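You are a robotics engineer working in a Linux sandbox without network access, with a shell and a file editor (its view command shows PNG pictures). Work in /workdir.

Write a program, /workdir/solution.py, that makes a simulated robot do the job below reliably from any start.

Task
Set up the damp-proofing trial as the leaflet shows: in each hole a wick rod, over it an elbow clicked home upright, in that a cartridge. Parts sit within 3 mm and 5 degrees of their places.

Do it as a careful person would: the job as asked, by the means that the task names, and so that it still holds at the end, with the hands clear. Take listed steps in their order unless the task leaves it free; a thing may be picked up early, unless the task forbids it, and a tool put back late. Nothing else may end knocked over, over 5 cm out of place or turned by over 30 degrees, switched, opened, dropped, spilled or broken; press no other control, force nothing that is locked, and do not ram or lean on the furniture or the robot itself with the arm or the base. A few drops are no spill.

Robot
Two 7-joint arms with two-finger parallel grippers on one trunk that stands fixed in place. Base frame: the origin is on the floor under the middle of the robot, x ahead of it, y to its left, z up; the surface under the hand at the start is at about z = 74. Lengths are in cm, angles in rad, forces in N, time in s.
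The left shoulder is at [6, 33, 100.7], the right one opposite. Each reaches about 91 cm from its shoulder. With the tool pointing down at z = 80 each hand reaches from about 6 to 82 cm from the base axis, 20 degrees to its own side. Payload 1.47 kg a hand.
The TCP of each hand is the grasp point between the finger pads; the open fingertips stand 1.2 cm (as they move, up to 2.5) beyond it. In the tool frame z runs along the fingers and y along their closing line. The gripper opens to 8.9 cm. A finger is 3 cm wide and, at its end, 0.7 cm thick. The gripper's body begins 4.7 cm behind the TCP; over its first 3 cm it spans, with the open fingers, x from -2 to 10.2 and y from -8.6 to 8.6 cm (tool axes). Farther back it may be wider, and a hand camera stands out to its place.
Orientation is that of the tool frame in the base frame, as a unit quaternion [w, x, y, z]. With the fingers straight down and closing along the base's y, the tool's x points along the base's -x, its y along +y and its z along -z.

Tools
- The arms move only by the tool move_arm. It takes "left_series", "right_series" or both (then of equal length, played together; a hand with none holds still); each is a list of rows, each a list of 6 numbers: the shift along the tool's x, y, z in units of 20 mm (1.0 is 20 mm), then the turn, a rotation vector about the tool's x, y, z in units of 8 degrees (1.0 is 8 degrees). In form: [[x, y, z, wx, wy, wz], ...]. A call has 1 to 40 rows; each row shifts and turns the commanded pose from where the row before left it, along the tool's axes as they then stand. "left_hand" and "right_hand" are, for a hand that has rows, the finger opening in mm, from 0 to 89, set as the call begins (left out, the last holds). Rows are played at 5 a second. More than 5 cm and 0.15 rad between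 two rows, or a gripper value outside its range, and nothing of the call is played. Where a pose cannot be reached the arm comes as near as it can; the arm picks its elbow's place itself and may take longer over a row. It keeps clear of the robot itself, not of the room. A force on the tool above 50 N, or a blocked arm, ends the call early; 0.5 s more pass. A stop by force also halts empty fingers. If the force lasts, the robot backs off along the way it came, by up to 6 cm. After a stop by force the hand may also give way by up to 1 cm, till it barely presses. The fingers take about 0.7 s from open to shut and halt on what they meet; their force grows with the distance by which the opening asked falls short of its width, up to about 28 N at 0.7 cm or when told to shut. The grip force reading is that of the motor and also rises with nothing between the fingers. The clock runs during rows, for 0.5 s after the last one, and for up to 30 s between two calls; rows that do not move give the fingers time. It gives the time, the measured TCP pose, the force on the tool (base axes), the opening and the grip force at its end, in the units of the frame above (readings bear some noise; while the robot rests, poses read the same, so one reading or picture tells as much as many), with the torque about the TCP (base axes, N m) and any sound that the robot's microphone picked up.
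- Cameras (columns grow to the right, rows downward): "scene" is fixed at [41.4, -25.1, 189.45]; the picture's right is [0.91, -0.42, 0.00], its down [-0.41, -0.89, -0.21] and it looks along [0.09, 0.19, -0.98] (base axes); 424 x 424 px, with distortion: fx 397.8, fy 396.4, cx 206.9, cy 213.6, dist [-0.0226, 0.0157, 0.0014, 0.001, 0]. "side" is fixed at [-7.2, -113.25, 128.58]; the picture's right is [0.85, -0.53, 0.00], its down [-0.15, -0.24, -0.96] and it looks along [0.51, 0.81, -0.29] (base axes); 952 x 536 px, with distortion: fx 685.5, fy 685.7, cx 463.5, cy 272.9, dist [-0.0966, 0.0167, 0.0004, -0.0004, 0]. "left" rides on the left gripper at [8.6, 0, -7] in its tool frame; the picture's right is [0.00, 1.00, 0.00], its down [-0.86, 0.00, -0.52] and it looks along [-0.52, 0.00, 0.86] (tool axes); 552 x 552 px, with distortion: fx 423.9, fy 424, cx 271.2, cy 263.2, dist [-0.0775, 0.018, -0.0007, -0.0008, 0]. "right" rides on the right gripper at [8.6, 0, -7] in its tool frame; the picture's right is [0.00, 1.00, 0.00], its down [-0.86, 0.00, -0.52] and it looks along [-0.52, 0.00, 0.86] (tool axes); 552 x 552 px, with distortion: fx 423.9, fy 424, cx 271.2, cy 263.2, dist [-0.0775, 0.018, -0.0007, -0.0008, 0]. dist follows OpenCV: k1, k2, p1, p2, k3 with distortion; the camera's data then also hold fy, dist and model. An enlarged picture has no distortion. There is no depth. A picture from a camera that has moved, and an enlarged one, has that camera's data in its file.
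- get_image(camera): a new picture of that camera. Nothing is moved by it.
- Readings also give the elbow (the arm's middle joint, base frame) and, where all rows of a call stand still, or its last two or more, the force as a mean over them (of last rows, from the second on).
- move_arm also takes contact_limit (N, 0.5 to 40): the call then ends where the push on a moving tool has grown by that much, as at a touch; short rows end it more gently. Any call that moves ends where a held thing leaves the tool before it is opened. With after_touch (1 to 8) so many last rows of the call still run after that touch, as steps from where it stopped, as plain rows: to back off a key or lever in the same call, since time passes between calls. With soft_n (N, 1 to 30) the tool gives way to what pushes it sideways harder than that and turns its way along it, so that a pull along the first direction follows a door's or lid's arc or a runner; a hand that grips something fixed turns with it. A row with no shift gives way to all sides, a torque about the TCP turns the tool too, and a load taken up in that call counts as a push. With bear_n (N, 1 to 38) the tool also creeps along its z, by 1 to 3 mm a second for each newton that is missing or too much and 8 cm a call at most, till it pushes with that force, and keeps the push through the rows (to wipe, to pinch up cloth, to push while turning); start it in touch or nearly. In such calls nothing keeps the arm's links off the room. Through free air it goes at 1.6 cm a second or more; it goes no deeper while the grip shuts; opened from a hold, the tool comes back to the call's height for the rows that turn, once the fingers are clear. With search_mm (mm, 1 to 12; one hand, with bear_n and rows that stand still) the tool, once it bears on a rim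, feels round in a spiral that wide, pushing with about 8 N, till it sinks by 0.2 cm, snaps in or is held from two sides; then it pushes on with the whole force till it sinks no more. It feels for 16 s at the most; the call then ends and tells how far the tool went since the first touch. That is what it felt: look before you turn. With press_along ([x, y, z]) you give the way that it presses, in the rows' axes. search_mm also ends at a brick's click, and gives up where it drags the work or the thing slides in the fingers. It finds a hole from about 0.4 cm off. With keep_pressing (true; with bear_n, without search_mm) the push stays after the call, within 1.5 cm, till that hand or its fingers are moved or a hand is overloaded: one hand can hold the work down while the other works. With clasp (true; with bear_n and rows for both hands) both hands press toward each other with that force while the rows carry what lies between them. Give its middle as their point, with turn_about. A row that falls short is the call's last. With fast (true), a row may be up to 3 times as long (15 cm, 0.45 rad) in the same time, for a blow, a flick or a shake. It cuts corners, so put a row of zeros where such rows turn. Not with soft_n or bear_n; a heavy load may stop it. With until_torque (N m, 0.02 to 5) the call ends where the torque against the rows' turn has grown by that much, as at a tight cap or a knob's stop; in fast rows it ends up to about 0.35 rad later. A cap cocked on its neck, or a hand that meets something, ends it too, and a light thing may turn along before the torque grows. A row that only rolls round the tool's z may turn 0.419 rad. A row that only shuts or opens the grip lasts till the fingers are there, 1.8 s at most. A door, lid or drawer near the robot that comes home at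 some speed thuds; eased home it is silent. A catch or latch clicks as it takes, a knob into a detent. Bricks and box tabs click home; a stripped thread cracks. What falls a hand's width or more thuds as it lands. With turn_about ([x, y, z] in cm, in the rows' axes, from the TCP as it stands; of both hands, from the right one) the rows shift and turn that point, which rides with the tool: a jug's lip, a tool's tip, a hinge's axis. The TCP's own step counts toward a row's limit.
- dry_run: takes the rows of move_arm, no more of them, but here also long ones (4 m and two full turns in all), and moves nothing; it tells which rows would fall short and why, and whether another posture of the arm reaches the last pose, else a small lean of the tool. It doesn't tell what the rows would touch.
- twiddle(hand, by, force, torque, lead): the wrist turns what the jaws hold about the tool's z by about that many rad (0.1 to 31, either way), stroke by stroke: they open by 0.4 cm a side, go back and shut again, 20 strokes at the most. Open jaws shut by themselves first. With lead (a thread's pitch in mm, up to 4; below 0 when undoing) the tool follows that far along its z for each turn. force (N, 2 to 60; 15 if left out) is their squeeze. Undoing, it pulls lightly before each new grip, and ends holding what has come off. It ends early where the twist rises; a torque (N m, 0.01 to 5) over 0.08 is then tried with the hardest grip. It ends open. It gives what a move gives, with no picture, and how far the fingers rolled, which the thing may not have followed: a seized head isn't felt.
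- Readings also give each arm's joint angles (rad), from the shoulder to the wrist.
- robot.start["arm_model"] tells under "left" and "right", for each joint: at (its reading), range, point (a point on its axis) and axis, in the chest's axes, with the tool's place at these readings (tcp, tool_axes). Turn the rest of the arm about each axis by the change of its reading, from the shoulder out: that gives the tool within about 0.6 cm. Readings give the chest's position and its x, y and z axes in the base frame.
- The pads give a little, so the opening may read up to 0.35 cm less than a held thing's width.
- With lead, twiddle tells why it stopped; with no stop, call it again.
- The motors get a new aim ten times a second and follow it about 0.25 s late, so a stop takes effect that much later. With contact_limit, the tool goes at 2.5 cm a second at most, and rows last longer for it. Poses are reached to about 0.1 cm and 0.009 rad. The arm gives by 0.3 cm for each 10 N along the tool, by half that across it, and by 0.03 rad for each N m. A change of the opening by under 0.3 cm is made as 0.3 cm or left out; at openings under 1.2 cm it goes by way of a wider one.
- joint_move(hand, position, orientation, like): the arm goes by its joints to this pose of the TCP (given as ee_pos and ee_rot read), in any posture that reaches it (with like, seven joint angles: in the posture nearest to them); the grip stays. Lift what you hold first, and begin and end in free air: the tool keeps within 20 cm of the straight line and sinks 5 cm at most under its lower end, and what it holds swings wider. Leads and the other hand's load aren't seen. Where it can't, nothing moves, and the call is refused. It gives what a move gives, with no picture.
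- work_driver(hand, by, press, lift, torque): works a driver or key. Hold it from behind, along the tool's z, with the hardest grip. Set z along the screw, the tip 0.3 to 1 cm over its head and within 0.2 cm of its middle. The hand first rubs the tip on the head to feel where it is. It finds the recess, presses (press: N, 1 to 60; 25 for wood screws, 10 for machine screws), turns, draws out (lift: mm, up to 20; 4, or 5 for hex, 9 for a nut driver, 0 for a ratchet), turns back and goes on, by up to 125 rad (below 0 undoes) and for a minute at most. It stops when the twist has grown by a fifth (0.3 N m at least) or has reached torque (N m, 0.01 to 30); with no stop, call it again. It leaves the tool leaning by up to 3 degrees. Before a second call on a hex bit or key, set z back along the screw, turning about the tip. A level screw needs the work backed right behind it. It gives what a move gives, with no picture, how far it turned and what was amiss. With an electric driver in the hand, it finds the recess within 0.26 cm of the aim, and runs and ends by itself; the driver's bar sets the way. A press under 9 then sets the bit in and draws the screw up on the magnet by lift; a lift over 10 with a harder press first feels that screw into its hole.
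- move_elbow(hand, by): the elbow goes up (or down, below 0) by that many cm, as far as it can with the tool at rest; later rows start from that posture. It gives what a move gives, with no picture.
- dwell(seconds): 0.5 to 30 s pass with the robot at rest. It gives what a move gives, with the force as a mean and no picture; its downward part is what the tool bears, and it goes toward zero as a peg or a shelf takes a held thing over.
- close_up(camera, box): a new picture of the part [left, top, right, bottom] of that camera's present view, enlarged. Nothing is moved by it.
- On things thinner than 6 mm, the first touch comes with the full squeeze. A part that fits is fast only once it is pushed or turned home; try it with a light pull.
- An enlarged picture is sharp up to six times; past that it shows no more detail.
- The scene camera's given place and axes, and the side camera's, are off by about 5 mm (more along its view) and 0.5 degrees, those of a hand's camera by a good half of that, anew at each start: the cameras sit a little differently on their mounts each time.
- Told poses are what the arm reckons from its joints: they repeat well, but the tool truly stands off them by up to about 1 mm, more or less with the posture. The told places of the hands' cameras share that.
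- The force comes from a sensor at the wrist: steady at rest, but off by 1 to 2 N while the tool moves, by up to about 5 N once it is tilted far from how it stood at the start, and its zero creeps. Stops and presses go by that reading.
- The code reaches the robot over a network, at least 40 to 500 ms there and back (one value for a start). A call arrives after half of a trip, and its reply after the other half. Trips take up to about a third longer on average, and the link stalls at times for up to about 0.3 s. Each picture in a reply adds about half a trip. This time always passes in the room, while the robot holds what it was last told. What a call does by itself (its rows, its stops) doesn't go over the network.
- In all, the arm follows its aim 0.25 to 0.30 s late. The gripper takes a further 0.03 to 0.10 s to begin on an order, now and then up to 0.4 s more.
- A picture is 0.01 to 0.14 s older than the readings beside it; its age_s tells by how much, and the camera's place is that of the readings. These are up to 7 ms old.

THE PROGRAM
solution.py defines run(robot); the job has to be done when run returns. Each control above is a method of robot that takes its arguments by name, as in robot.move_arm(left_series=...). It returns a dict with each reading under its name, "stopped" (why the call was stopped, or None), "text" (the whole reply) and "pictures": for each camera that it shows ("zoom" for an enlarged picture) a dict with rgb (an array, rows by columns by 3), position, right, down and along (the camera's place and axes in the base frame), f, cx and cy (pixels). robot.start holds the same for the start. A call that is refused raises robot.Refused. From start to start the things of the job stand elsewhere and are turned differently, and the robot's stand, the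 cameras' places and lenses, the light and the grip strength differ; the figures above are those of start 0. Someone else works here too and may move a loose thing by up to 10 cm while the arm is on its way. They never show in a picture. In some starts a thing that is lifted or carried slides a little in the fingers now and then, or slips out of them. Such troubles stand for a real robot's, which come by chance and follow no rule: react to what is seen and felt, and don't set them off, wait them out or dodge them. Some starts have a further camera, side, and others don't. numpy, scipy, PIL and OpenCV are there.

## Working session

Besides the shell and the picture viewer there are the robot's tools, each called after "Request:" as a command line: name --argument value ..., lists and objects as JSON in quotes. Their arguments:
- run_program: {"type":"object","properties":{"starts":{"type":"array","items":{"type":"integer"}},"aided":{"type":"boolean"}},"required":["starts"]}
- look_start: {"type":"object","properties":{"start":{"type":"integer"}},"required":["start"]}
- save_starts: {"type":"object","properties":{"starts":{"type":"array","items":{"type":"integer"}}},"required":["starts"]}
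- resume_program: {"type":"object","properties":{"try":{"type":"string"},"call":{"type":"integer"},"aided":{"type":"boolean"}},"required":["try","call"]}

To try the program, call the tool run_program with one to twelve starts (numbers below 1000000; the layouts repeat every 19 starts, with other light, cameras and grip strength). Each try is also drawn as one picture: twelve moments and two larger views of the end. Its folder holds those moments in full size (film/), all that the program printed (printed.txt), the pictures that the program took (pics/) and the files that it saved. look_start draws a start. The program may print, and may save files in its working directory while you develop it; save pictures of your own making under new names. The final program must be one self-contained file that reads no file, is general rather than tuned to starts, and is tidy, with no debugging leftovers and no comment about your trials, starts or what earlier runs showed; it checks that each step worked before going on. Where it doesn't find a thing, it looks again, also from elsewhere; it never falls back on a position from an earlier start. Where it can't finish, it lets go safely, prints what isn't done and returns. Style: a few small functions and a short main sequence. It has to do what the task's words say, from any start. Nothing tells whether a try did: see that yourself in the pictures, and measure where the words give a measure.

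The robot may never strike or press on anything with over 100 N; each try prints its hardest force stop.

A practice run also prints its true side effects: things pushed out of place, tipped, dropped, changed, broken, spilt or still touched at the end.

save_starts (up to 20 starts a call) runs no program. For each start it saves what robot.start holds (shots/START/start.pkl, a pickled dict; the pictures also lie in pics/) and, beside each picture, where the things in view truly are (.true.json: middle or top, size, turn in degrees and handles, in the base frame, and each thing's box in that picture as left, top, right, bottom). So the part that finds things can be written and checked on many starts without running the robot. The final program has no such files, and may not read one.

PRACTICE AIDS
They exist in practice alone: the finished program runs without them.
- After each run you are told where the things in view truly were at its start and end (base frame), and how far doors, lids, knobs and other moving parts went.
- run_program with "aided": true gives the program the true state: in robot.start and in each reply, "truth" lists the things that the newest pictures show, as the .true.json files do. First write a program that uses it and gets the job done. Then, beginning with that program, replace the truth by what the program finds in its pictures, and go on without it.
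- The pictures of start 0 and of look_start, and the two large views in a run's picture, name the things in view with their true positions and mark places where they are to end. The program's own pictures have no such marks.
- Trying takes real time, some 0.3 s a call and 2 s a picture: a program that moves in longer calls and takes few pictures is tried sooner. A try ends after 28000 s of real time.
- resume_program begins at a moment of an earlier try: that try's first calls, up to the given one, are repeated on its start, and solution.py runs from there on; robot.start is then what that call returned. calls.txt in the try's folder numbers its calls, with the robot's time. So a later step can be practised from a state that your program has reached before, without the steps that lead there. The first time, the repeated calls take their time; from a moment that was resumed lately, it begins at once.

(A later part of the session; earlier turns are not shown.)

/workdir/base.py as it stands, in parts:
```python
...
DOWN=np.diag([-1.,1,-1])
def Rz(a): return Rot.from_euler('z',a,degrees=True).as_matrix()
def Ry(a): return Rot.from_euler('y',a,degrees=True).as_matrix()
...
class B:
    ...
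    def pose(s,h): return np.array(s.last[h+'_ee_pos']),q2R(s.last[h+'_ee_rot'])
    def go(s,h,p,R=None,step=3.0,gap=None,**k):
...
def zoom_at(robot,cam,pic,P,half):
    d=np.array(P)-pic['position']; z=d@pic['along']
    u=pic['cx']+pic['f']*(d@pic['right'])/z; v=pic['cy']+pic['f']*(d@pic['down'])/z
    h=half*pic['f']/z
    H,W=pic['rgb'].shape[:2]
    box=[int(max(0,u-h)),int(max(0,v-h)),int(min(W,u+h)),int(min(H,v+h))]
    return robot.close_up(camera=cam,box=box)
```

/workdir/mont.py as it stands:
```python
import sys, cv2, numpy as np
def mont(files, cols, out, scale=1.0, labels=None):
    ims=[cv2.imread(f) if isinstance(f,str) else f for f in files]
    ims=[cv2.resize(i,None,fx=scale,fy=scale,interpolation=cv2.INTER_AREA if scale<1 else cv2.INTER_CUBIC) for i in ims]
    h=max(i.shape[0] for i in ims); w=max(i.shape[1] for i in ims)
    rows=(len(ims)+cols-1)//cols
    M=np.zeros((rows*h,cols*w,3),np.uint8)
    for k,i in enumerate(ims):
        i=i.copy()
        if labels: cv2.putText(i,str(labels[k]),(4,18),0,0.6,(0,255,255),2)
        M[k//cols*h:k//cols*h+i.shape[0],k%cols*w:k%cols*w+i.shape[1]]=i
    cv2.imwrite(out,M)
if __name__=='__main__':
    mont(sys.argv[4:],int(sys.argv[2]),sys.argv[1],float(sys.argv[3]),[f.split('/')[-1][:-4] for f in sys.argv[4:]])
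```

View /workdir/v/a.png

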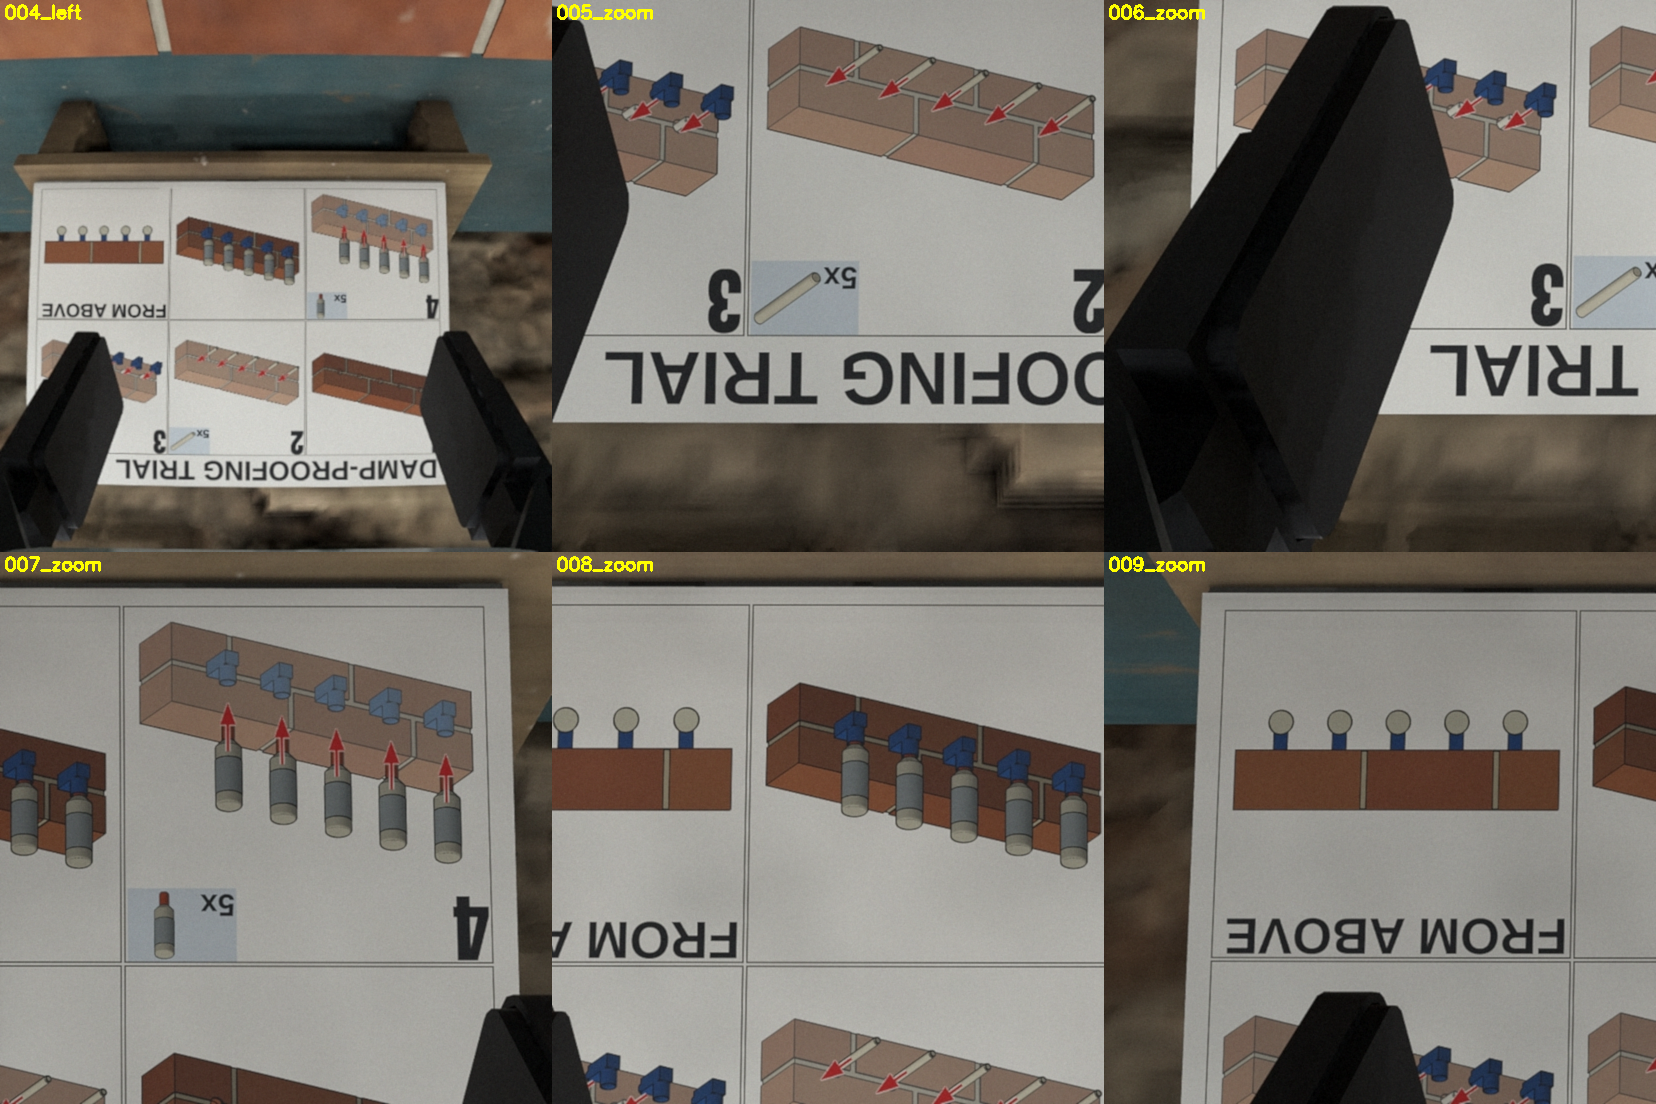

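View /workdir/v/b.png

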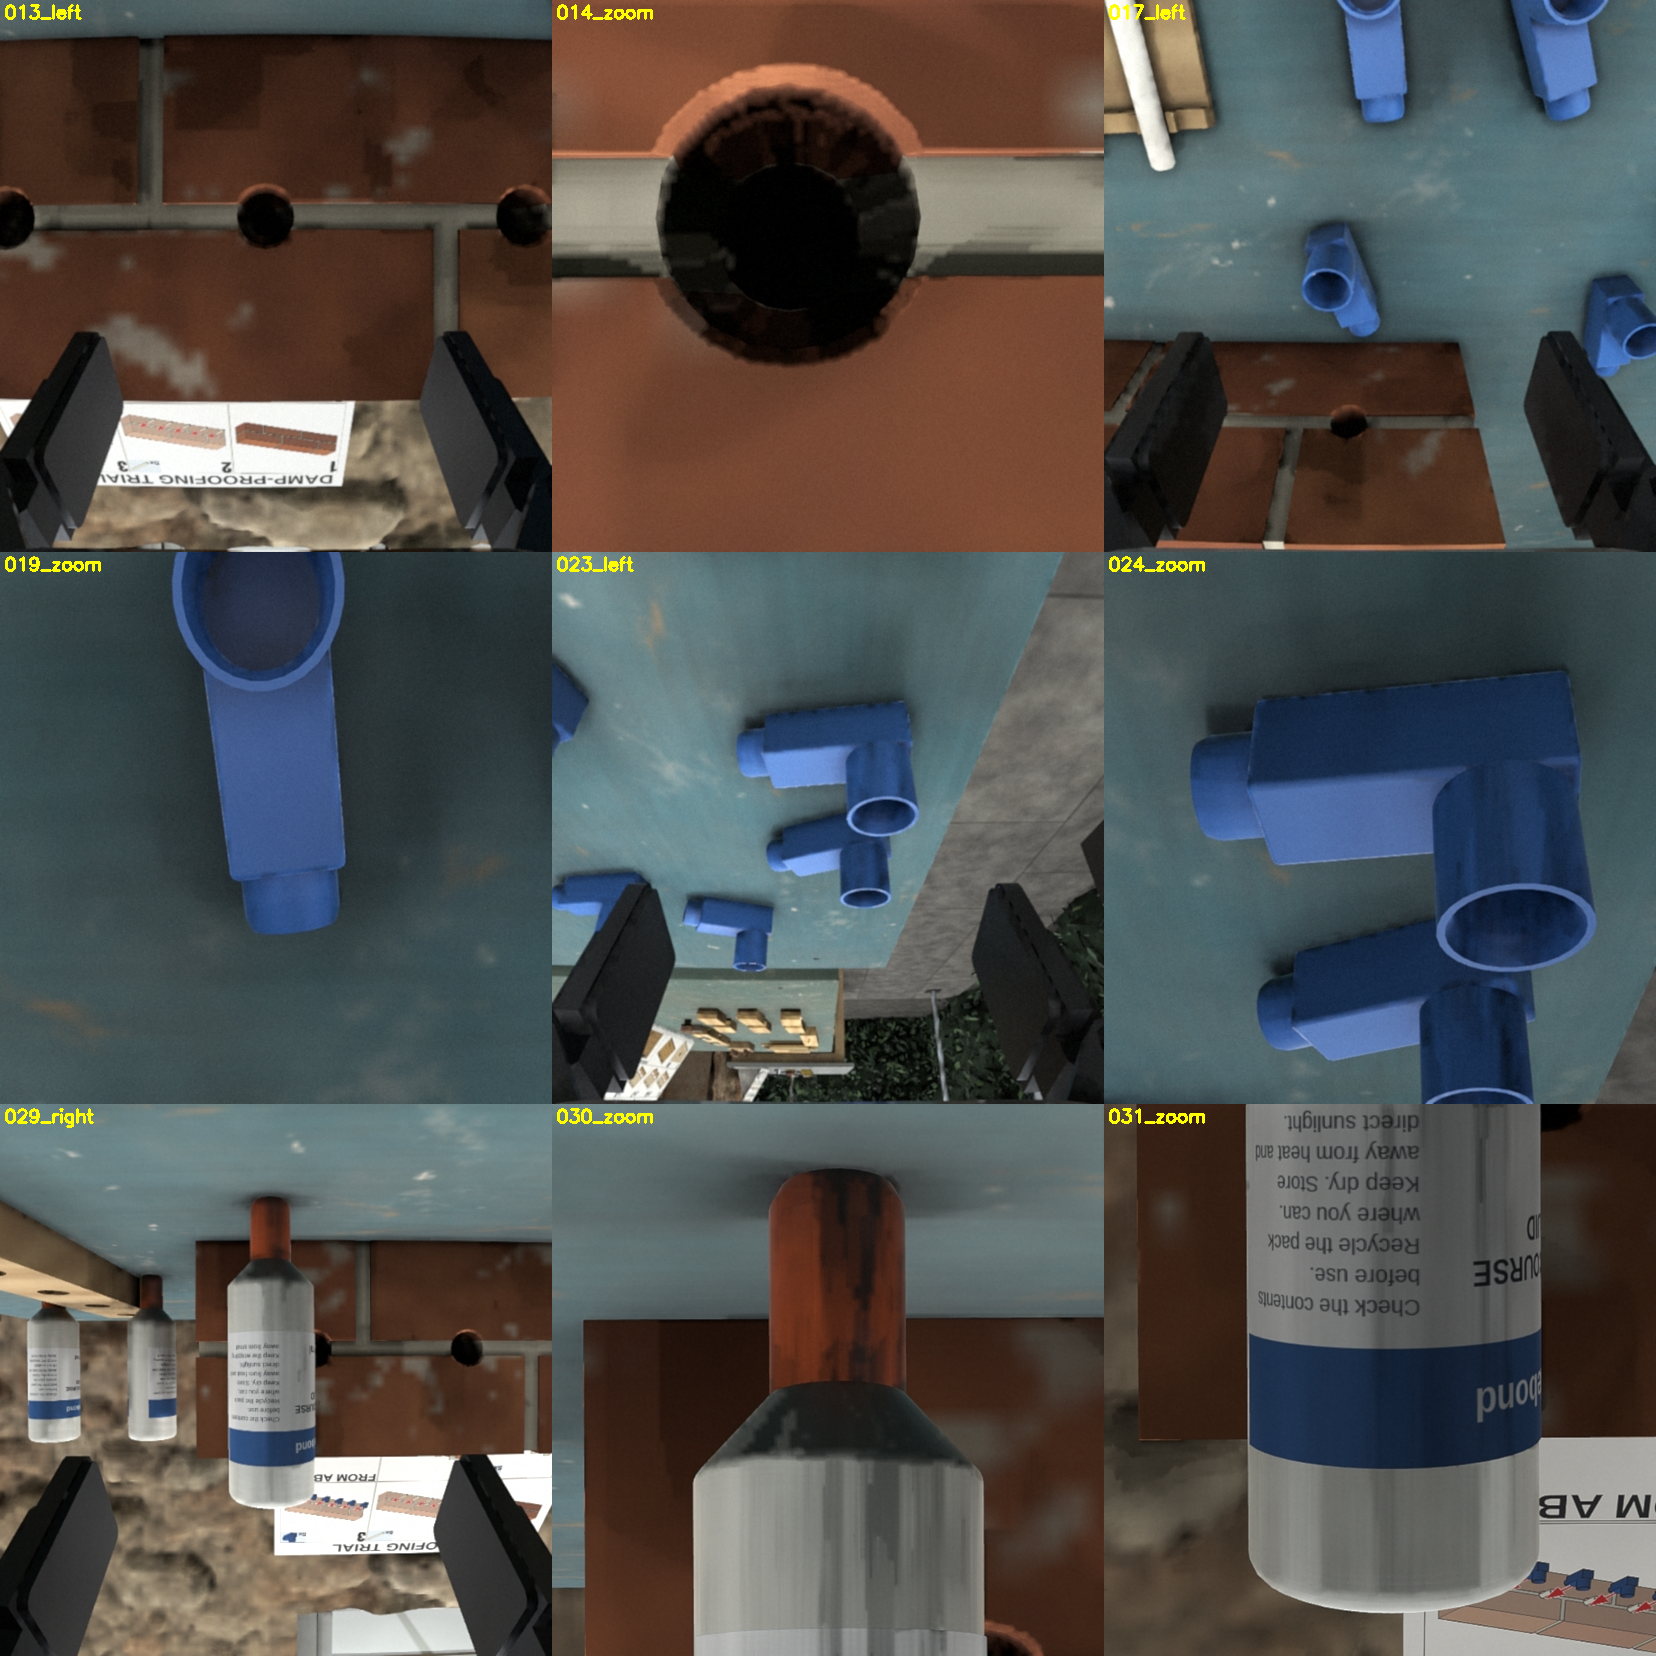

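```bash
cd /workdir; cat > cam.py <<'E'
import numpy as np, cv2, json
def load(f):
    f=f.replace('.png','')
    p={k:(np.array(v) if isinstance(v,list) else v) for k,v in json.load(open(f+'.json')).items()}
    p['rgb']=cv2.imread(f+'.png')[:,:,::-1].copy(); return p
def KD(p): return np.array([[p['f'],0,p['cx']],[0,p.get('fy',p['f']),p['cy']],[0,0,1.]]),np.array(p.get('dist',np.zeros(5)),float)
def AX(p): return np.array([p['right'],p['down'],p['along']])
def proj(p,P):
    K,D=KD(p); Q=(np.reshape(P,(-1,3))-p['position'])@AX(p).T
    return cv2.projectPoints(Q,np.zeros(3),np.zeros(3),K,D)[0].reshape(-1,2)
def ray(p,uv):
    K,D=KD(p); q=cv2.undistortPoints(np.reshape(np.array(uv,float),(-1,1,2)),K,D).reshape(-1,2)
    d=np.c_[q,np.ones(len(q))]@AX(p); return d/np.linalg.norm(d,axis=1)[:,None]
def hit(p,uv,axis,val):
    d=ray(p,uv); t=(val-p['position'][axis])/d[:,axis]; return p['position']+d*t[:,None]
def tri(obs):
    A=np.zeros((3,3));b=np.zeros(3)
    for p,uv in obs:
        d=ray(p,uv)[0]; M=np.eye(3)-np.outer(d,d); A+=M; b+=M@p['position']
    return np.linalg.solve(A,b)
E
python3 -c "
from cam import *
np.set_printoptions(precision=2,suppress=True)
P='runs/003_start0/pics/'
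a=load(P+'013_left'); b=load('runs/002_start0/pics/012_left'); c=load('runs/002_start0/pics/008_left'); z=load(P+'014_zoom')
print('hole',tri([(a,(265,216)),(b,(255,229))]))
print('foot',hit(a,[(100,37),(500,37)],2,74), hit(b,[(20,141),(510,141)],2,74), hit(c,[(150,399),(354,400)],2,74))
X=63.0
print(hit(a,[(6,216),(265,216),(523,216),(265,400),(265,37)],0,X))
print(hit(z,[(238,63),(238,366),(107,215),(368,215),(238,88),(100,153),(372,153),(50,153),(50,277),(238,165),(238,312)],0,X))
print(a['position'])
e=load(P+'024_zoom')
print('elbow bottom corners',hit(e,[(152,147),(464,118)],2,74.0))
for h in (76.2,76.3,76.4): print('top corners',h,hit(e,[(143,228),(173,312),(475,205)],2,h))
print('rim',hit(e,[(332,376),(492,372),(412,331),(412,420),(341,376),(483,372)],2,79.1))
print('spigot',hit(e,[(87,215),(92,190),(115,287),(150,180)],2,75.1))
g=load(P+'019_zoom')
print('g top',hit(g,[(231,328),(345,315),(205,130),(332,110)],2,76.2))
k=load(P+'030_zoom')
print('cart',hit(k,[(217,150),(353,150),(141,380),(432,380),(217,290),(141,372),(217,100),(235,75),(335,75)],0,54.7))
"

```

```text
hole [60.76 12.98 80.92]
foot [[61.33  6.65 74.  ]
 [61.14 21.91 74.  ]] [[60.97 -2.96 74.  ]
 [61.   30.17 74.  ]] [[60.58 15.75 74.  ]
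 [60.66 30.54 74.  ]]
[[63.    2.03 80.62]
 [63.   12.9  80.69]
 [63.   23.8  80.65]
 [63.   12.89 88.28]
 [63.   12.92 73.19]]
[[63.   12.96 79.34]
 [63.   12.96 82.05]
 [63.   11.79 80.7 ]
 [63.   14.13 80.7 ]
 [63.   12.96 79.56]
 [63.   11.73 80.14]
 [63.   14.16 80.15]
 [63.   11.28 80.14]
 [63.   11.28 81.25]
 [63.   12.96 80.25]
 [63.   12.96 81.57]]
[45.64 13.06 82.56]
elbow bottom corners [[43.68 23.66 74.  ]
 [37.84 22.98 74.  ]]
top corners 76.2 [[43.66 23.52 76.2 ]
 [43.37 25.95 76.2 ]
 [37.89 22.97 76.2 ]]
top corners 76.3 [[43.63 23.41 76.3 ]
 [43.35 25.82 76.3 ]
 [37.92 22.86 76.3 ]]
top corners 76.4 [[43.61 23.3  76.4 ]
 [43.33 25.69 76.4 ]
 [37.95 22.76 76.4 ]]
rim [[40.4  23.89 79.1 ]
 [37.82 23.78 79.1 ]
 [39.24 22.66 79.1 ]
 [38.94 25.29 79.1 ]
 [40.25 23.89 79.1 ]
 [37.96 23.78 79.1 ]]
spigot [[44.92 24.35 75.1 ]
 [44.71 23.69 75.1 ]
 [44.71 26.52 75.1 ]
 [43.61 23.44 75.1 ]]
g top [[43.89 23.67 76.2 ]
 [43.64 25.98 76.2 ]
 [40.42 23.25 76.2 ]
 [40.1  25.6  76.2 ]]
cart [[ 54.7  -20.66  75.01]
 [ 54.7  -18.65  75.01]
 [ 54.7  -21.79  78.4 ]
 [ 54.7  -17.49  78.4 ]
 [ 54.7  -20.66  77.07]
 [ 54.7  -21.78  78.28]
 [ 54.7  -20.66  74.27]
 [ 54.7  -20.39  73.9 ]
 [ 54.7  -18.91  73.9 ]]
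```

```bash
cd /workdir; cat base.py > solution.py; cat >> solution.py <<'E'
def run(robot):
    b=B(robot)
    b.go('right',[30,-35,110],DOWN)
    r=robot.dry_run(right_series=[[-15,35,10,0,0,0]]); print({k:v for k,v in r.items() if k!='pictures'})
    r=robot.dry_run(right_series=[[0,0,0,0,0,-10],[0,0,0,0,0,-10]]); print({k:v for k,v in r.items() if k!='pictures'})
    r=robot.dry_run(right_series=[[0,0,1,0,0,0]]); print({k:v for k,v in r.items() if k!='pictures'})
    th=20; R=Rz(2)@Ry(-th)@DOWN
    c=np.array([41.5,13.2,76.0]); d=Rz(2)[:,0]
    g=c-4.2*d+[0,0,0.0]
    tcp=g-R[:,2]*1.7
    b.go('left',tcp+[0,0,8],R,gap=35)
    for i in range(3): b.go('left',tcp+[0,0,8],R)
    p=robot.get_image(camera='left')['pictures']['left']
    zoom_at(robot,'left',p,g,4)
    b.go('left',tcp,R,step=0.5,contact_limit=5)
    p=robot.get_image(camera='left')['pictures']['left']
    b.go('left',tcp,R,gap=0)
    b.go('left',tcp+[0,0,6],R)
    p=robot.get_image(camera='left')['pictures']['left']
    R=Ry(-th)@DOWN
    H=np.array([60.8,13.0,81.0])
    def at(depth): return H+[depth-9.9,0,0]-R[:,2]*1.7
    b.go('left',at(-1.5),R)
    p=robot.get_image(camera='left')['pictures']['left']
    robot.close_up(camera='side',box=[330,270,440,360])
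    for dd in (1,3,5,6,7,7.5,8,8.5,9):
        r=b.go('left',at(dd),R,step=0.5,contact_limit=6)
        if r['stopped']: print(r['text']); break
    p=robot.get_image(camera='left')['pictures']['left']
    b.go('left',b.pose('left')[0],R,gap=35)
    b.go('left',b.pose('left')[0]+[-5,0,2],R)
    p=robot.get_image(camera='left')['pictures']['left']
    zoom_at(robot,'left',p,H,4)
    print([t for t in b.last['truth'] if t['name']=='wick rod'])
E
```

```text
(no output)
```

Request:
run_program --starts '[0]' --aided true

```text
start 0: the program ran to its end; ended at 27 s after 25 calls; force stops 0; side effects: none; picture: runs/004_start0/film.png
truly, at the start (base frame, cm): wick rod middle [41.5, 13.2, 76.0], turned -88.0 degrees; fluid cartridge middle [70.7, -39.0, 81.2], turned 169.0 degrees; wick rod middle [41.7, 8.7, 76.0], turned -88.0 degrees; fluid cartridge middle [54.7, -19.8, 81.2], turned -169.0 degrees; wick rod middle [41.8, 4.4, 76.0], turned -88.0 degrees; fluid cartridge middle [53.9, -1.0, 81.2], turned 83.0 degrees; wick rod middle [41.9, -0.1, 76.0], turned -88.0 degrees; fluid cartridge middle [48.8, -45.1, 81.2], turned 31.0 degrees; wick rod middle [42.0, -4.6, 76.0], turned -88.0 degrees; fluid cartridge middle [71.8, -30.5, 81.2], turned 113.0 degrees; feed elbow middle [49.7, 45.7, 76.5], turned -114.0 degrees; feed elbow middle [41.3, 24.6, 76.5], turned -83.0 degrees; feed elbow middle [41.2, 33.1, 76.5], turned -67.0 degrees; feed elbow middle [58.9, 40.8, 76.5], turned -81.0 degrees; feed elbow middle [55.1, 22.8, 76.5], turned -72.0 degrees; wick rest middle [41.8, 4.3, 74.9], turned -88.0 degrees
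truly, at the end (base frame, cm): wick rod middle [55.1, 12.8, 76.3], turned -100.0 degrees; fluid cartridge middle [70.7, -39.0, 81.2], turned 169.0 degrees; wick rod middle [54.9, 8.9, 76.0], turned -101.0 degrees; fluid cartridge middle [54.7, -19.8, 81.2], turned -169.0 degrees; wick rod middle [55.1, 4.4, 76.2], turned -108.0 degrees; fluid cartridge middle [58.9, -1.2, 81.2], turned 81.0 degrees; wick rod middle [52.1, 0.2, 76.0], turned -101.0 degrees; fluid cartridge middle [48.8, -45.1, 81.2], turned 31.0 degrees; wick rod middle [55.1, -4.9, 76.0], turned -107.0 degrees; fluid cartridge middle [71.8, -30.5, 81.2], turned 113.0 degrees; feed elbow middle [49.7, 45.7, 76.5], turned -114.0 degrees; feed elbow middle [41.3, 24.6, 76.5], turned -83.0 degrees; feed elbow middle [41.2, 33.1, 76.5], turned -67.0 degrees; feed elbow middle [58.9, 40.8, 76.5], turned -81.0 degrees; feed elbow middle [55.1, 22.8, 76.5], turned -72.0 degrees; wick rest middle [53.6, 4.5, 74.9], turned -101.0 degrees
6.72 13.03 77.6 ] -> [36.79 12.96 77.72] ang 0.24 None F [-0.2, 1.0, 5.0] gap 2.12 27.7 t 14.5 []
go left [36.72 13.03 83.6 ] -> [36.72 13.05 83.39] ang 0.39 None F [-0.8, 0.5, -1.0] gap 2.12 27.5 t 16.5 []
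go left [48.82 13.   82.6 ] -> [48.79 12.97 82.54] ang 0.51 None F [-2.7, 0.6, -0.7] gap 2.16 27.6 t 18.5 []
go left [51.32 13.   82.6 ] -> [51.38 13.1  82.7 ] ang 0.77 None F [-0.3, 0.5, -0.6] gap 2.08 27.8 t 21.2 []
go left [53.32 13.   82.6 ] -> [51.82 13.02 82.72] ang 0.35 stopped in row 3 (left hand): the force on the tool changed by as much as was asked; the commanded pose now lies on the row's line, as far along as the tool got F [-1.5, 0.2, 0.3] gap 1.2 27.7 t 22.5 []
time: 22.5
left_ee_pos: [51.82, 13.02, 82.72]
left_ee_rot: [0.174, -0.003, 0.985, 0.0]
left_ft_force: [-1.5, 0.2, 0.3]
left_torque: [-0.11, 0.01, -0.09]
left_finger_gap: 1.2
left_finger_force: 27.7
left_joint angles: [1.018, 0.211, -0.578, 2.402, -0.162, 0.251, -2.517]
left_elbow: [13.89, 25.6, 128.39]
right_ee_pos: [29.95, -35.06, 110.03]
right_ee_rot: [0.0, 0.0, 1.0, 0.0]
right_ft_force: [0.1, 0.2, -0.2]
right_torque: [-0.02, 0.02, 0.0]
right_finger_gap: 8.88
right_finger_force: 0.1
right_joint angles: [0.785, -0.956, -0.452, 2.283, -0.372, 1.751, -2.698]
right_elbow: [-7.4, -49.61, 121.51]
left joints allow a turn about the tool's z of: [0.698, -6.283]
chest position: [-0.01, -0.01, 100.72]
chest axes: [[1.0, 0.0, 0.0001], [0.0, 1.0, 0.0], [-0.0001, 0.0, 1.0]]
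stopped in row 3 (left hand): the force on the tool changed by as much as was asked; the commanded pose now lies on the row's line, as far along as the tool got
go left [51.82 13.02 82.72] -> [51.74 13.07 82.71] ang 0.12 None F [-0.5, 0.4, 0.2] gap 3.44 0.0 t 25.1 []
go left [46.74 13.07 84.71] -> [46.66 13.1  84.67] ang 0.52 None F [-0.5, 0.3, 0.1] gap 3.44 0.0 t 26.4 []
[{'name': 'wick rod', 'centre': [55.1, 12.8, 76.3], 'size': [1.2, 1.2, 11.4], 'yaw': -100.0, 'tilt': 86, 'foot_top_z': [75.1, 77.5]}, {'name': 'wick rod', 'centre': [54.9, 8.9, 76.0], 'size': [1.2, 1.2, 11.4], 'yaw': -101.0, 'tilt': 90, 'foot_top_z': [75.3, 76.7]}, {'name': 'wick rod', 'centre': [55.1, 4.4, 76.2], 'size': [1.2, 1.2, 11.4], 'yaw': -108.0, 'tilt': 86, 'foot_top_z': [75.0, 77.4]}, {'name': 'wick rod', 'centre': [52.1, 0.2, 76.0], 'size': [1.2, 1.2, 11.4], 'yaw': -101.0, 'tilt': 90, 'foot_top_z': [75.2, 76.8]}, {'name': 'wick rod', 'centre': [55.1, -4.9, 76.0], 'size': [1.2, 1.2, 11.4], 'yaw': -107.0, 'tilt': 90, 'foot_top_z': [75.2, 76.8]}]
```

```bash
cd /workdir; head -c 3500 runs/004_start0/printed.txt;  P=runs/004_start0/pics; F=($(ls $P/*.png | grep -v 000_)); python3 mont.py v/a.png 4 0.75 ${F[@]:0:4}
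```

```text
go right [ 30 -35 110] -> [ 29.95 -35.1  110.02] ang 0.11 None F [0.2, 0.7, 0.4] gap 8.88 0.0 t 2.3 []
{'stopped': None, 'text': 'right hand would fall short: row 1 (row 1: the arm would meet the other arm; short by 26.2 cm and 0.0 rad; no clear posture reaches the last pose from here)', 'right hand would fall short': 'row 1 (row 1: the arm would meet the other arm; short by 26.2 cm and 0.0 rad; no clear posture reaches the last pose from here)', 'truth': [{'name': 'wick rod', 'centre': [41.5, 13.2, 76.0], 'size': [1.2, 1.2, 11.4], 'yaw': -88.0, 'tilt': 90, 'foot_top_z': [75.3, 76.7]}, {'name': 'fluid cartridge', 'centre': [70.7, -39.0, 81.2], 'size': [4.2, 4.2, 14.5], 'yaw': 169.0, 'tilt': 0, 'foot_top_z': [74.0, 88.5]}, {'name': 'wick rod', 'centre': [41.7, 8.7, 76.0], 'size': [1.2, 1.2, 11.4], 'yaw': -88.0, 'tilt': 90, 'foot_top_z': [75.3, 76.7]}, {'name': 'fluid cartridge', 'centre': [54.7, -19.8, 81.2], 'size': [4.2, 4.2, 14.5], 'yaw': -169.0, 'tilt': 0, 'foot_top_z': [74.0, 88.5]}, {'name': 'wick rod', 'centre': [41.8, 4.4, 76.0], 'size': [1.2, 1.2, 11.4], 'yaw': -88.0, 'tilt': 90, 'foot_top_z': [75.3, 76.7]}, {'name': 'fluid cartridge', 'centre': [53.9, -1.0, 81.2], 'size': [4.2, 4.2, 14.5], 'yaw': 83.0, 'tilt': 0, 'foot_top_z': [74.0, 88.5]}, {'name': 'wick rod', 'centre': [41.9, -0.1, 76.0], 'size': [1.2, 1.2, 11.4], 'yaw': -88.0, 'tilt': 90, 'foot_top_z': [75.3, 76.7]}, {'name': 'fluid cartridge', 'centre': [48.8, -45.1, 81.2], 'size': [4.2, 4.2, 14.5], 'yaw': 31.0, 'tilt': 0, 'foot_top_z': [74.0, 88.5]}, {'name': 'wick rod', 'centre': [42.0, -4.6, 76.0], 'size': [1.2, 1.2, 11.4], 'yaw': -88.0, 'tilt': 90, 'foot_top_z': [75.3, 76.7]}, {'name': 'fluid cartridge', 'centre': [71.8, -30.5, 81.2], 'size': [4.2, 4.2, 14.5], 'yaw': 113.0, 'tilt': 0, 'foot_top_z':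 [74.0, 88.5]}, {'name': 'feed elbow', 'centre': [49.7, 45.7, 76.5], 'size': [2.7, 5.1, 7.3], 'yaw': -114.0, 'tilt': 90, 'foot_top_z': [74.0, 79.1]}, {'name': 'feed elbow', 'centre': [41.3, 24.6, 76.5], 'size': [2.7, 5.1, 7.3], 'yaw': -83.0, 'tilt': 90, 'foot_top_z': [74.0, 79.1]}, {'name': 'feed elbow', 'centre': [41.2, 33.1, 76.5], 'size': [2.7, 5.1, 7.3], 'yaw': -67.0, 'tilt': 90, 'foot_top_z': [74.0, 79.1]}, {'name': 'feed elbow', 'centre': [58.9, 40.8, 76.5], 'size': [2.7, 5.1, 7.3], 'yaw': -81.0, 'tilt': 90, 'foot_top_z': [74.0, 79.1]}, {'name': 'feed elbow', 'centre': [55.1, 22.8, 76.5], 'size': [2.7, 5.1, 7.3], 'yaw': -72.0, 'tilt': 90, 'foot_top_z': [74.0, 79.1]}, {'name': 'wick rest', 'centre': [41.8, 4.3, 74.9], 'size': [23.0, 8.0, 1.9], 'yaw': -88.0, 'tilt': 0, 'foot_top_z': [74.0, 75.9]}]}
{'stopped': None, 'text': "right hand would fall short: row 2 (row 2: the arm would meet the robot's body; short by 0.0 cm and 0.401 rad; another posture of the arm reaches the last pose)", 'right hand would fall short': "row 2 (row 2: the arm would meet the robot's body; short by 0.0 cm and 0.401 rad; another posture of the arm reaches the last pose)", 'truth': [{'name': 'wick rod', 'centre': [41.5, 13.2, 76.0], 'size': [1.2, 1.2, 11.4], 'yaw': -88.0, 'tilt': 90, 'foot_top_z': [75.3, 76.7]}, {'name': 'fluid cartridge', 'centre': [70.7, -39.0, 81.2], 'size': [4.2, 4.2, 14.5], 'yaw': 169.0, 'tilt': 0, 'foot_top_z': [74.0, 88.5]}, {'name': 'wick rod', 'centre': [41.7, 8.7, 76.0], 'size': [1.2, 1.2, 11.4], 'yaw': -88.0, 'tilt': 90, 'foot_top_z': [75.3, 76.7]}, {'name': 'fluid cartridge', 'centre': [54.7, -19.8, 81.2], 'size': [4.2, 4.2, 14.5], 'yaw': -169.0, 'tilt': 0, 'foot_top_z
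```

View /workdir/v/a.png

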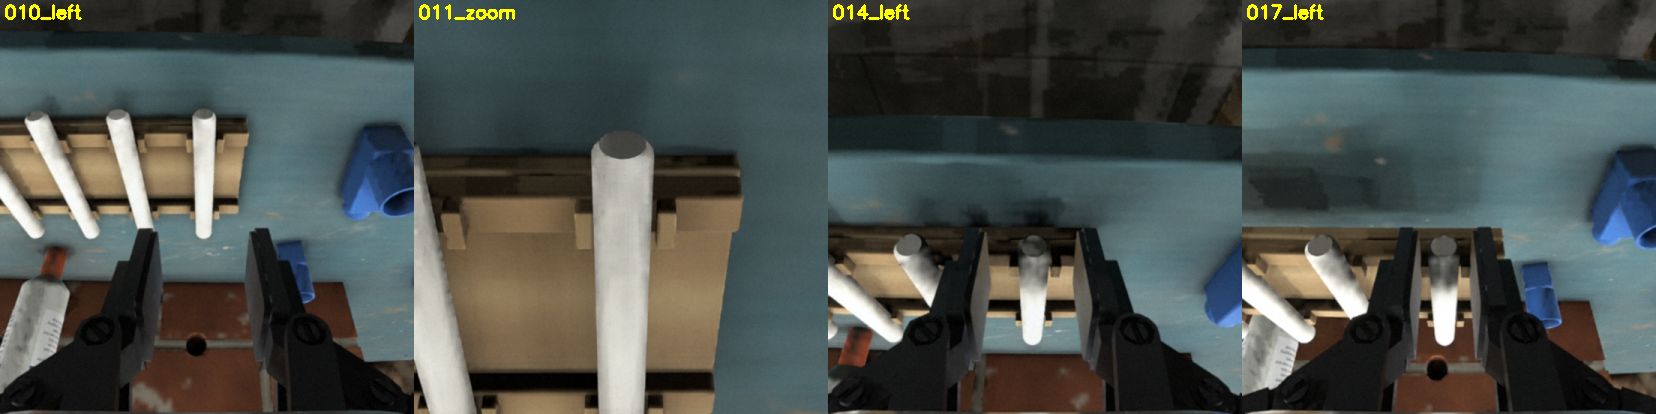

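```bash
cd /workdir; python3 -c "
from cam import *
np.set_printoptions(precision=2,suppress=True)
P='runs/004_start0/pics/'
z=load(P+'011_zoom'); a=load(P+'010_left')
im=cv2.resize(z['rgb'][100:400,150:450,::-1],None,fx=3,fy=3,interpolation=cv2.INTER_CUBIC)
im2=cv2.resize(load(P+'014_left')['rgb'][252:552,126:426,::-1],None,fx=3,fy=3,interpolation=cv2.INTER_CUBIC)
cv2.imwrite('v/a.png',np.hstack([(255*(i/255.)**0.6).astype(np.uint8) for i in (im,im2)]))
print(z['position'])
print('rod end',hit(z,[(278,193)],2,76.0), hit(a,[(272,156),(271,312)],2,76.0))
print('lug top',hit(z,[(215,284),(236,284),(215,331),(236,331),(327,284),(349,284),(327,331),(349,331)],2,75.9))
print('rail top',hit(z,[(120,262),(120,307),(430,262)],2,75.35))
print('base',hit(z,[(120,205),(430,207)],2,74.0))
"; grep -a "^go" runs/004_start0/printed.txt | head -8
```

```text
[26.06 12.54 89.02]
rod end [[35.74 13.   76.  ]] [[35.91 13.   76.  ]
 [46.85 13.34 76.  ]]
lug top [[37.48 12.12 75.9 ]
 [37.47 12.44 75.9 ]
 [38.43 12.12 75.9 ]
 [38.42 12.45 75.9 ]
 [37.43 13.8  75.9 ]
 [37.42 14.13 75.9 ]
 [38.38 13.86 75.9 ]
 [38.37 14.21 75.9 ]]
rail top [[37.56 10.66 75.35]
 [38.48 10.6  75.35]
 [37.42 15.39 75.35]]
base [[37.53 10.56 74.  ]
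 [37.42 15.52 74.  ]]
go right [ 30 -35 110] -> [ 29.95 -35.1  110.02] ang 0.11 None F [0.2, 0.7, 0.4] gap 8.88 0.0 t 2.3 []
go left [36.72 13.03 85.6 ] -> [36.67 12.95 85.56] ang 0.13 None F [-0.3, 0.2, 0.3] gap 3.52 0.0 t 5.4 []
go left [36.72 13.03 85.6 ] -> [36.77 13.11 85.6 ] ang 0.13 None F [-0.5, 0.4, 0.0] gap 3.52 0.0 t 6.3 []
go left [36.72 13.03 85.6 ] -> [36.77 13.08 85.69] ang 0.13 None F [-0.4, 0.3, 0.1] gap 3.52 0.1 t 7.2 []
go left [36.72 13.03 85.6 ] -> [36.62 13.   85.54] ang 0.4 None F [-0.4, 0.4, 0.1] gap 3.52 0.0 t 8.2 []
go left [36.72 13.03 77.6 ] -> [36.78 13.01 77.68] ang 0.21 None F [-1.6, 1.1, 2.6] gap 3.48 0.0 t 12.7 []
go left [36.72 13.03 77.6 ] -> [36.79 12.96 77.72] ang 0.24 None F [-0.2, 1.0, 5.0] gap 2.12 27.7 t 14.5 []
go left [36.72 13.03 83.6 ] -> [36.72 13.05 83.39] ang 0.39 None F [-0.8, 0.5, -1.0] gap 2.12 27.5 t 16.5 []
```

View /workdir/v/a.png

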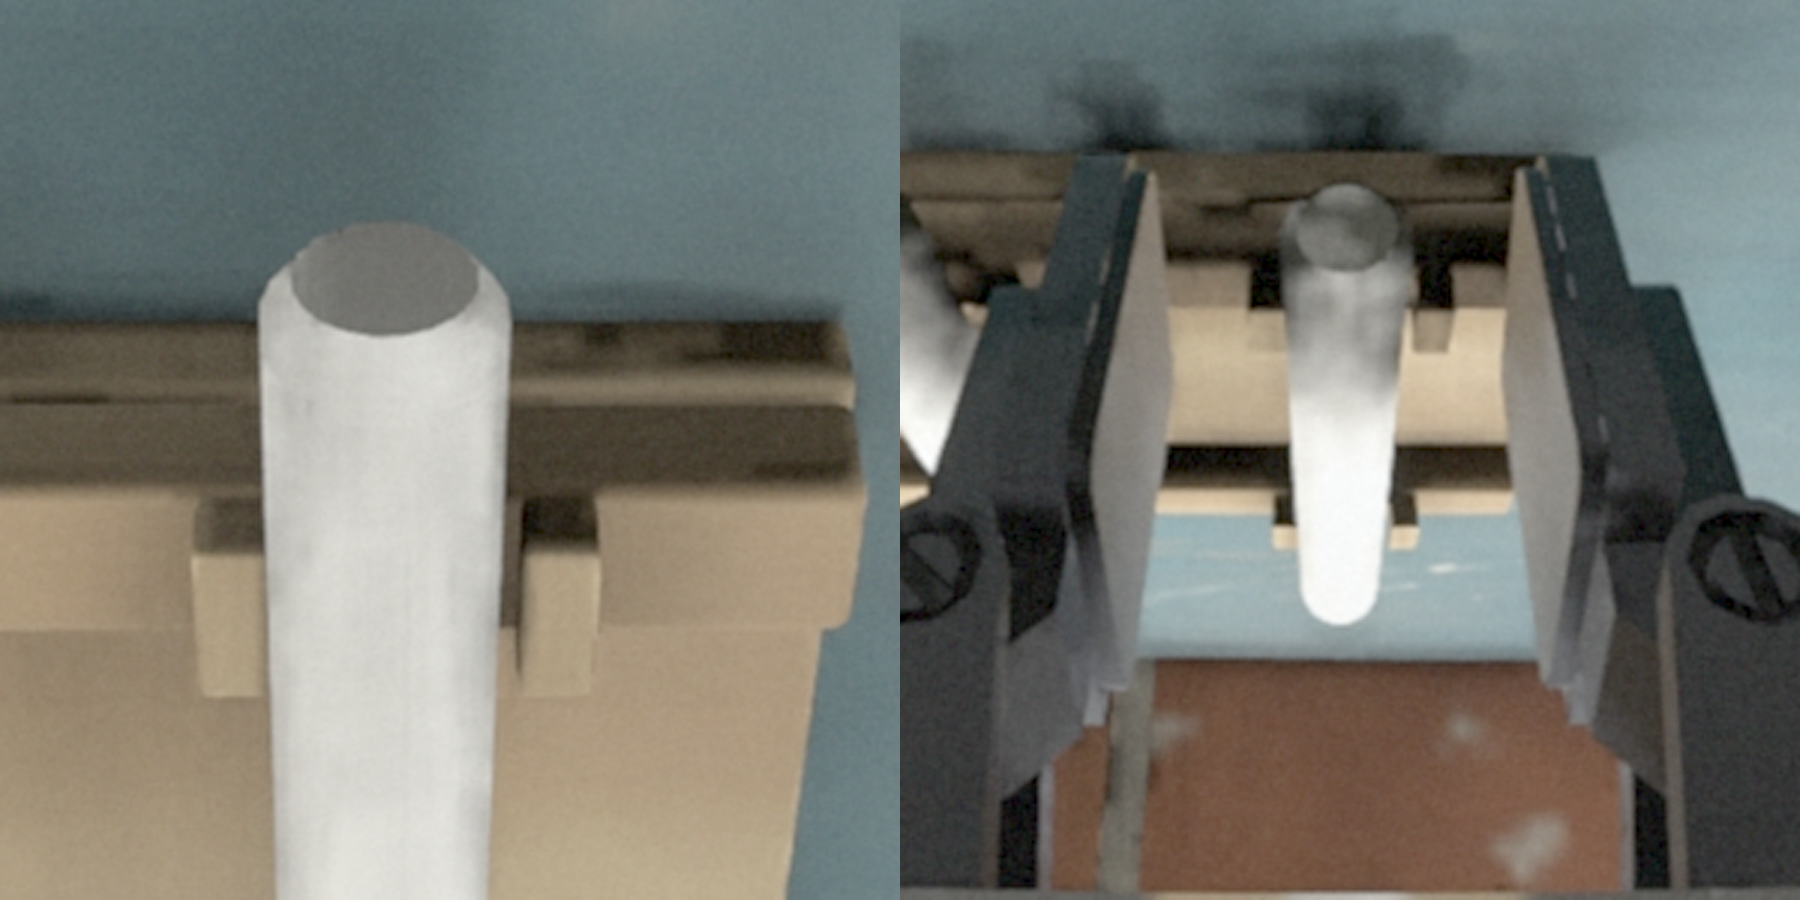

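```bash
cd /workdir; python3 -c "
import cv2,numpy as np
im=cv2.imread('runs/003_start0/pics/014_zoom.png')[40:390,60:410]
im=cv2.resize(cv2.GaussianBlur(im,(0,0),1.5),None,fx=2,fy=2)
cv2.imwrite('v/a.png',(255*np.clip(im/70.,0,1)**0.6).astype(np.uint8))
"
cat base.py > solution.py; cat >> solution.py <<'E'
def run(robot):
    b=B(robot)
    b.go('right',[30,-35,110],DOWN)
    th=20; R=Rz(2)@Ry(-th)@DOWN
    c=np.array([41.5,13.2,76.0]); d=Rz(2)[:,0]
    corner=c-4.2*d+[0,0,-0.35]
    tcp=corner-R@[-1.5,0,2.5]
    b.go('left',tcp+[0,0,8],R,gap=35)
    b.go('left',tcp,R,step=1,contact_limit=5)
    b.go('left',tcp,R,gap=0)
    b.go('left',tcp+[0,0,6],R)
    p=robot.get_image(camera='left')['pictures']['left']
    off=Rz(-2)@(c+5.7*d-tcp)
    R=Ry(-th)@DOWN
    H=np.array([60.8,13.0,81.0])
    def at(depth): return H+[depth,0,0]-off
    b.go('left',at(-1.5),R)
    p=robot.get_image(camera='left')['pictures']['left']
    def rods(): print([(t['centre'],t['yaw'],t['tilt'],t['foot_top_z']) for t in b.last['truth'] if t['name']=='wick rod'][:1])
    rods()
    for dd in (1,3,5,6,7,7.5,8,8.5,9,9.5):
        r=b.go('left',at(dd),R,step=0.5,contact_limit=6); rods()
        if r['stopped']: break
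    p=robot.get_image(camera='left')['pictures']['left']
    b.go('left',b.pose('left')[0],R,gap=35)
    b.go('left',b.pose('left')[0]+[-5,0,2],R)
    p=robot.get_image(camera='left')['pictures']['left']
    zoom_at(robot,'left',p,H,4)
    rods()
    # look at the elbow's front
    b.go('left',[45,25,100],DOWN,gap=89)
    b.go('left',[48,32,95],Rz(90)@DOWN)
    R=Rz(0)@Ry(31)@DOWN
    b.go('left',[48,28,95],DOWN)
    b.go('left',[41,26,88],Ry(75)@DOWN)
    p=robot.get_image(camera='left')['pictures']['left']
    zoom_at(robot,'left',p,[44.5,25,75.2],3)
E
```

```text
(no output)
```

View /workdir/v/a.png

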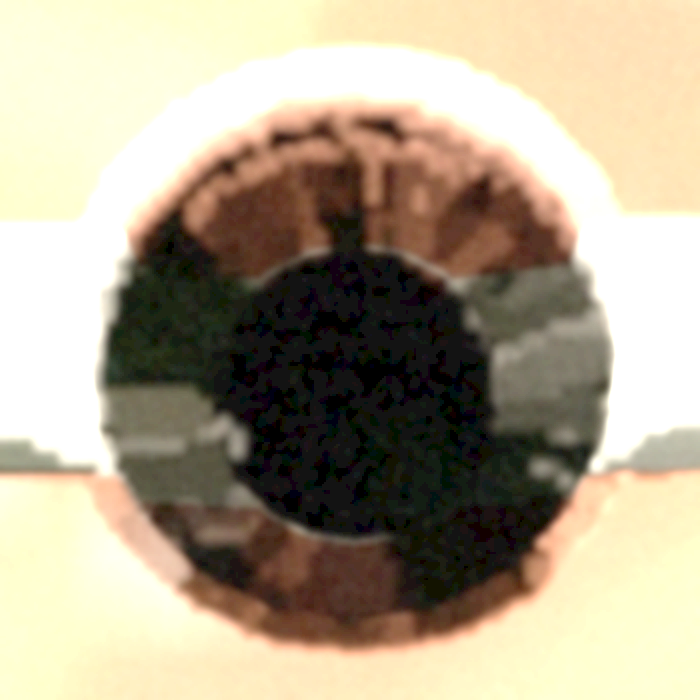

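```bash
cd /workdir; cat > base.py <<'E'
import numpy as np, cv2, pickle
from scipy.spatial.transform import Rotation as Rot
np.set_printoptions(precision=2,suppress=True)
def q2R(q): return Rot.from_quat([q[1],q[2],q[3],q[0]]).as_matrix()
def R2q(R):
    q=Rot.from_matrix(R).as_quat(); return [float(q[3]),float(q[0]),float(q[1]),float(q[2])]
DOWN=np.diag([-1.,1,-1])
def Rz(a): return Rot.from_euler('z',a,degrees=True).as_matrix()
def Ry(a): return Rot.from_euler('y',a,degrees=True).as_matrix()
def Rx(a): return Rot.from_euler('x',a,degrees=True).as_matrix()
def rows_to(p0,R0,p1,R1,step=3.0,turn=0.13):
    rv=Rot.from_matrix(R0.T@R1).as_rotvec()
    n=int(max(1,np.ceil(np.linalg.norm(p1-p0)/step),np.ceil(np.linalg.norm(rv)/turn)))
    rows=[];R=R0
    for i in range(n):
        rows.append([float(v) for v in np.r_[R.T@(p1-p0)/n/2,np.degrees(rv/n)/8]])
        R=R@Rot.from_rotvec(rv/n).as_matrix()
    return rows
class B:
    def __init__(s,robot):
        s.r=robot; s.last=robot.start; s.cmd={h:s.pose(h) for h in ('left','right')}
    def pose(s,h): return np.array(s.last[h+'_ee_pos']),q2R(s.last[h+'_ee_rot'])
    def go(s,h,p=None,R=None,step=3.0,gap=None,hold=0,**k):
        p0,R0=s.cmd[h]
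        if R is None: R=R0
        p=p0 if p is None else np.array(p,float)
        rows=rows_to(p0,R0,p,R,step)+[[0.]*6]*hold
        if gap is not None: k[h+'_hand']=gap
        for i in range(0,len(rows),40):
            s.last=s.r.move_arm(**{h+'_series':rows[i:i+40]},**k)
            if s.last['stopped']: break
        p1,R1=s.pose(h)
        s.cmd[h]=(p,R)
        if s.last['stopped'] and np.linalg.norm(p-p0)>0:
            u=(p-p0)/np.linalg.norm(p-p0); s.cmd[h]=(p0+u*((p1-p0)@u),R)
        if 'soft_n' in k or 'bear_n' in k: s.cmd[h]=(p1,R1)
        extra=[l for l in s.last['text'].split('\n') if not l.startswith(('left_','right_','time','chest','left joints','right joints'))]
        print('go',h,p,'err',p1-p,'ang',np.degrees(Rot.from_matrix(R1@R.T).as_rotvec()),'F',s.last[h+'_ft_force'],'T',s.last[h+'_torque'],'gap',s.last[h+'_finger_gap'],s.last[h+'_finger_force'],'t',s.last['time'],extra)
        return s.last
    def tr(s,name,near):
        L=[t for t in s.last['truth'] if t['name']==name]
        t=min(L,key=lambda t:np.linalg.norm(np.array(t['centre'])-near)); print('   ',name,t['centre'],t['yaw'],t['tilt'],t['foot_top_z']); return t
def zoom_at(robot,cam,pic,P,half):
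    d=np.array(P)-pic['position']; z=d@pic['along']
    u=pic['cx']+pic['f']*(d@pic['right'])/z; v=pic['cy']+pic['f']*(d@pic['down'])/z
    h=half*pic['f']/z
    H,W=pic['rgb'].shape[:2]
    box=[int(max(0,u-h)),int(max(0,v-h)),int(min(W,u+h)),int(min(H,v+h))]
    return robot.close_up(camera=cam,box=box)
E
cat base.py > solution.py; cat >> solution.py <<'E'
def run(robot):
    b=B(robot)
    b.go('right',[30,-35,110],DOWN)
    th=20; R=Rz(2)@Ry(-th)@DOWN
    c=np.array([41.5,13.2,76.0]); d=Rz(2)[:,0]
    corner=c-4.2*d+[0,0,-0.35]
    tcp=corner-R@[-1.5,0,2.5]
    b.go('left',tcp+[0,0,8],R,gap=35)
    b.go('left',tcp,R,step=1,contact_limit=5)
    b.go('left',tcp,R,gap=0)
    b.go('left',tcp+[0,0,6],R)
    p=robot.get_image(camera='left')['pictures']['left']
    off=Rz(-2)@(c+5.7*d-tcp)
    R=Ry(-th)@DOWN
    H=np.array([60.8,13.0,81.0])
    def at(depth): return H+[depth,0,0]-off
    b.go('left',at(-1.5),R)
    p=robot.get_image(camera='left')['pictures']['left']
    b.tr('wick rod',H)
    for dd in (1,2,3,5,7,8,9,9.5):
        r=b.go('left',at(dd),R,step=0.5,contact_limit=10); b.tr('wick rod',H)
        if r['stopped']: break
    p=robot.get_image(camera='left')['pictures']['left']
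    b.go('left',gap=35)
    b.go('left',b.pose('left')[0]+[-5,0,2],R)
    p=robot.get_image(camera='left')['pictures']['left']
    zoom_at(robot,'left',p,H,4)
    b.tr('wick rod',H)
E
```

```text
(no output)
```

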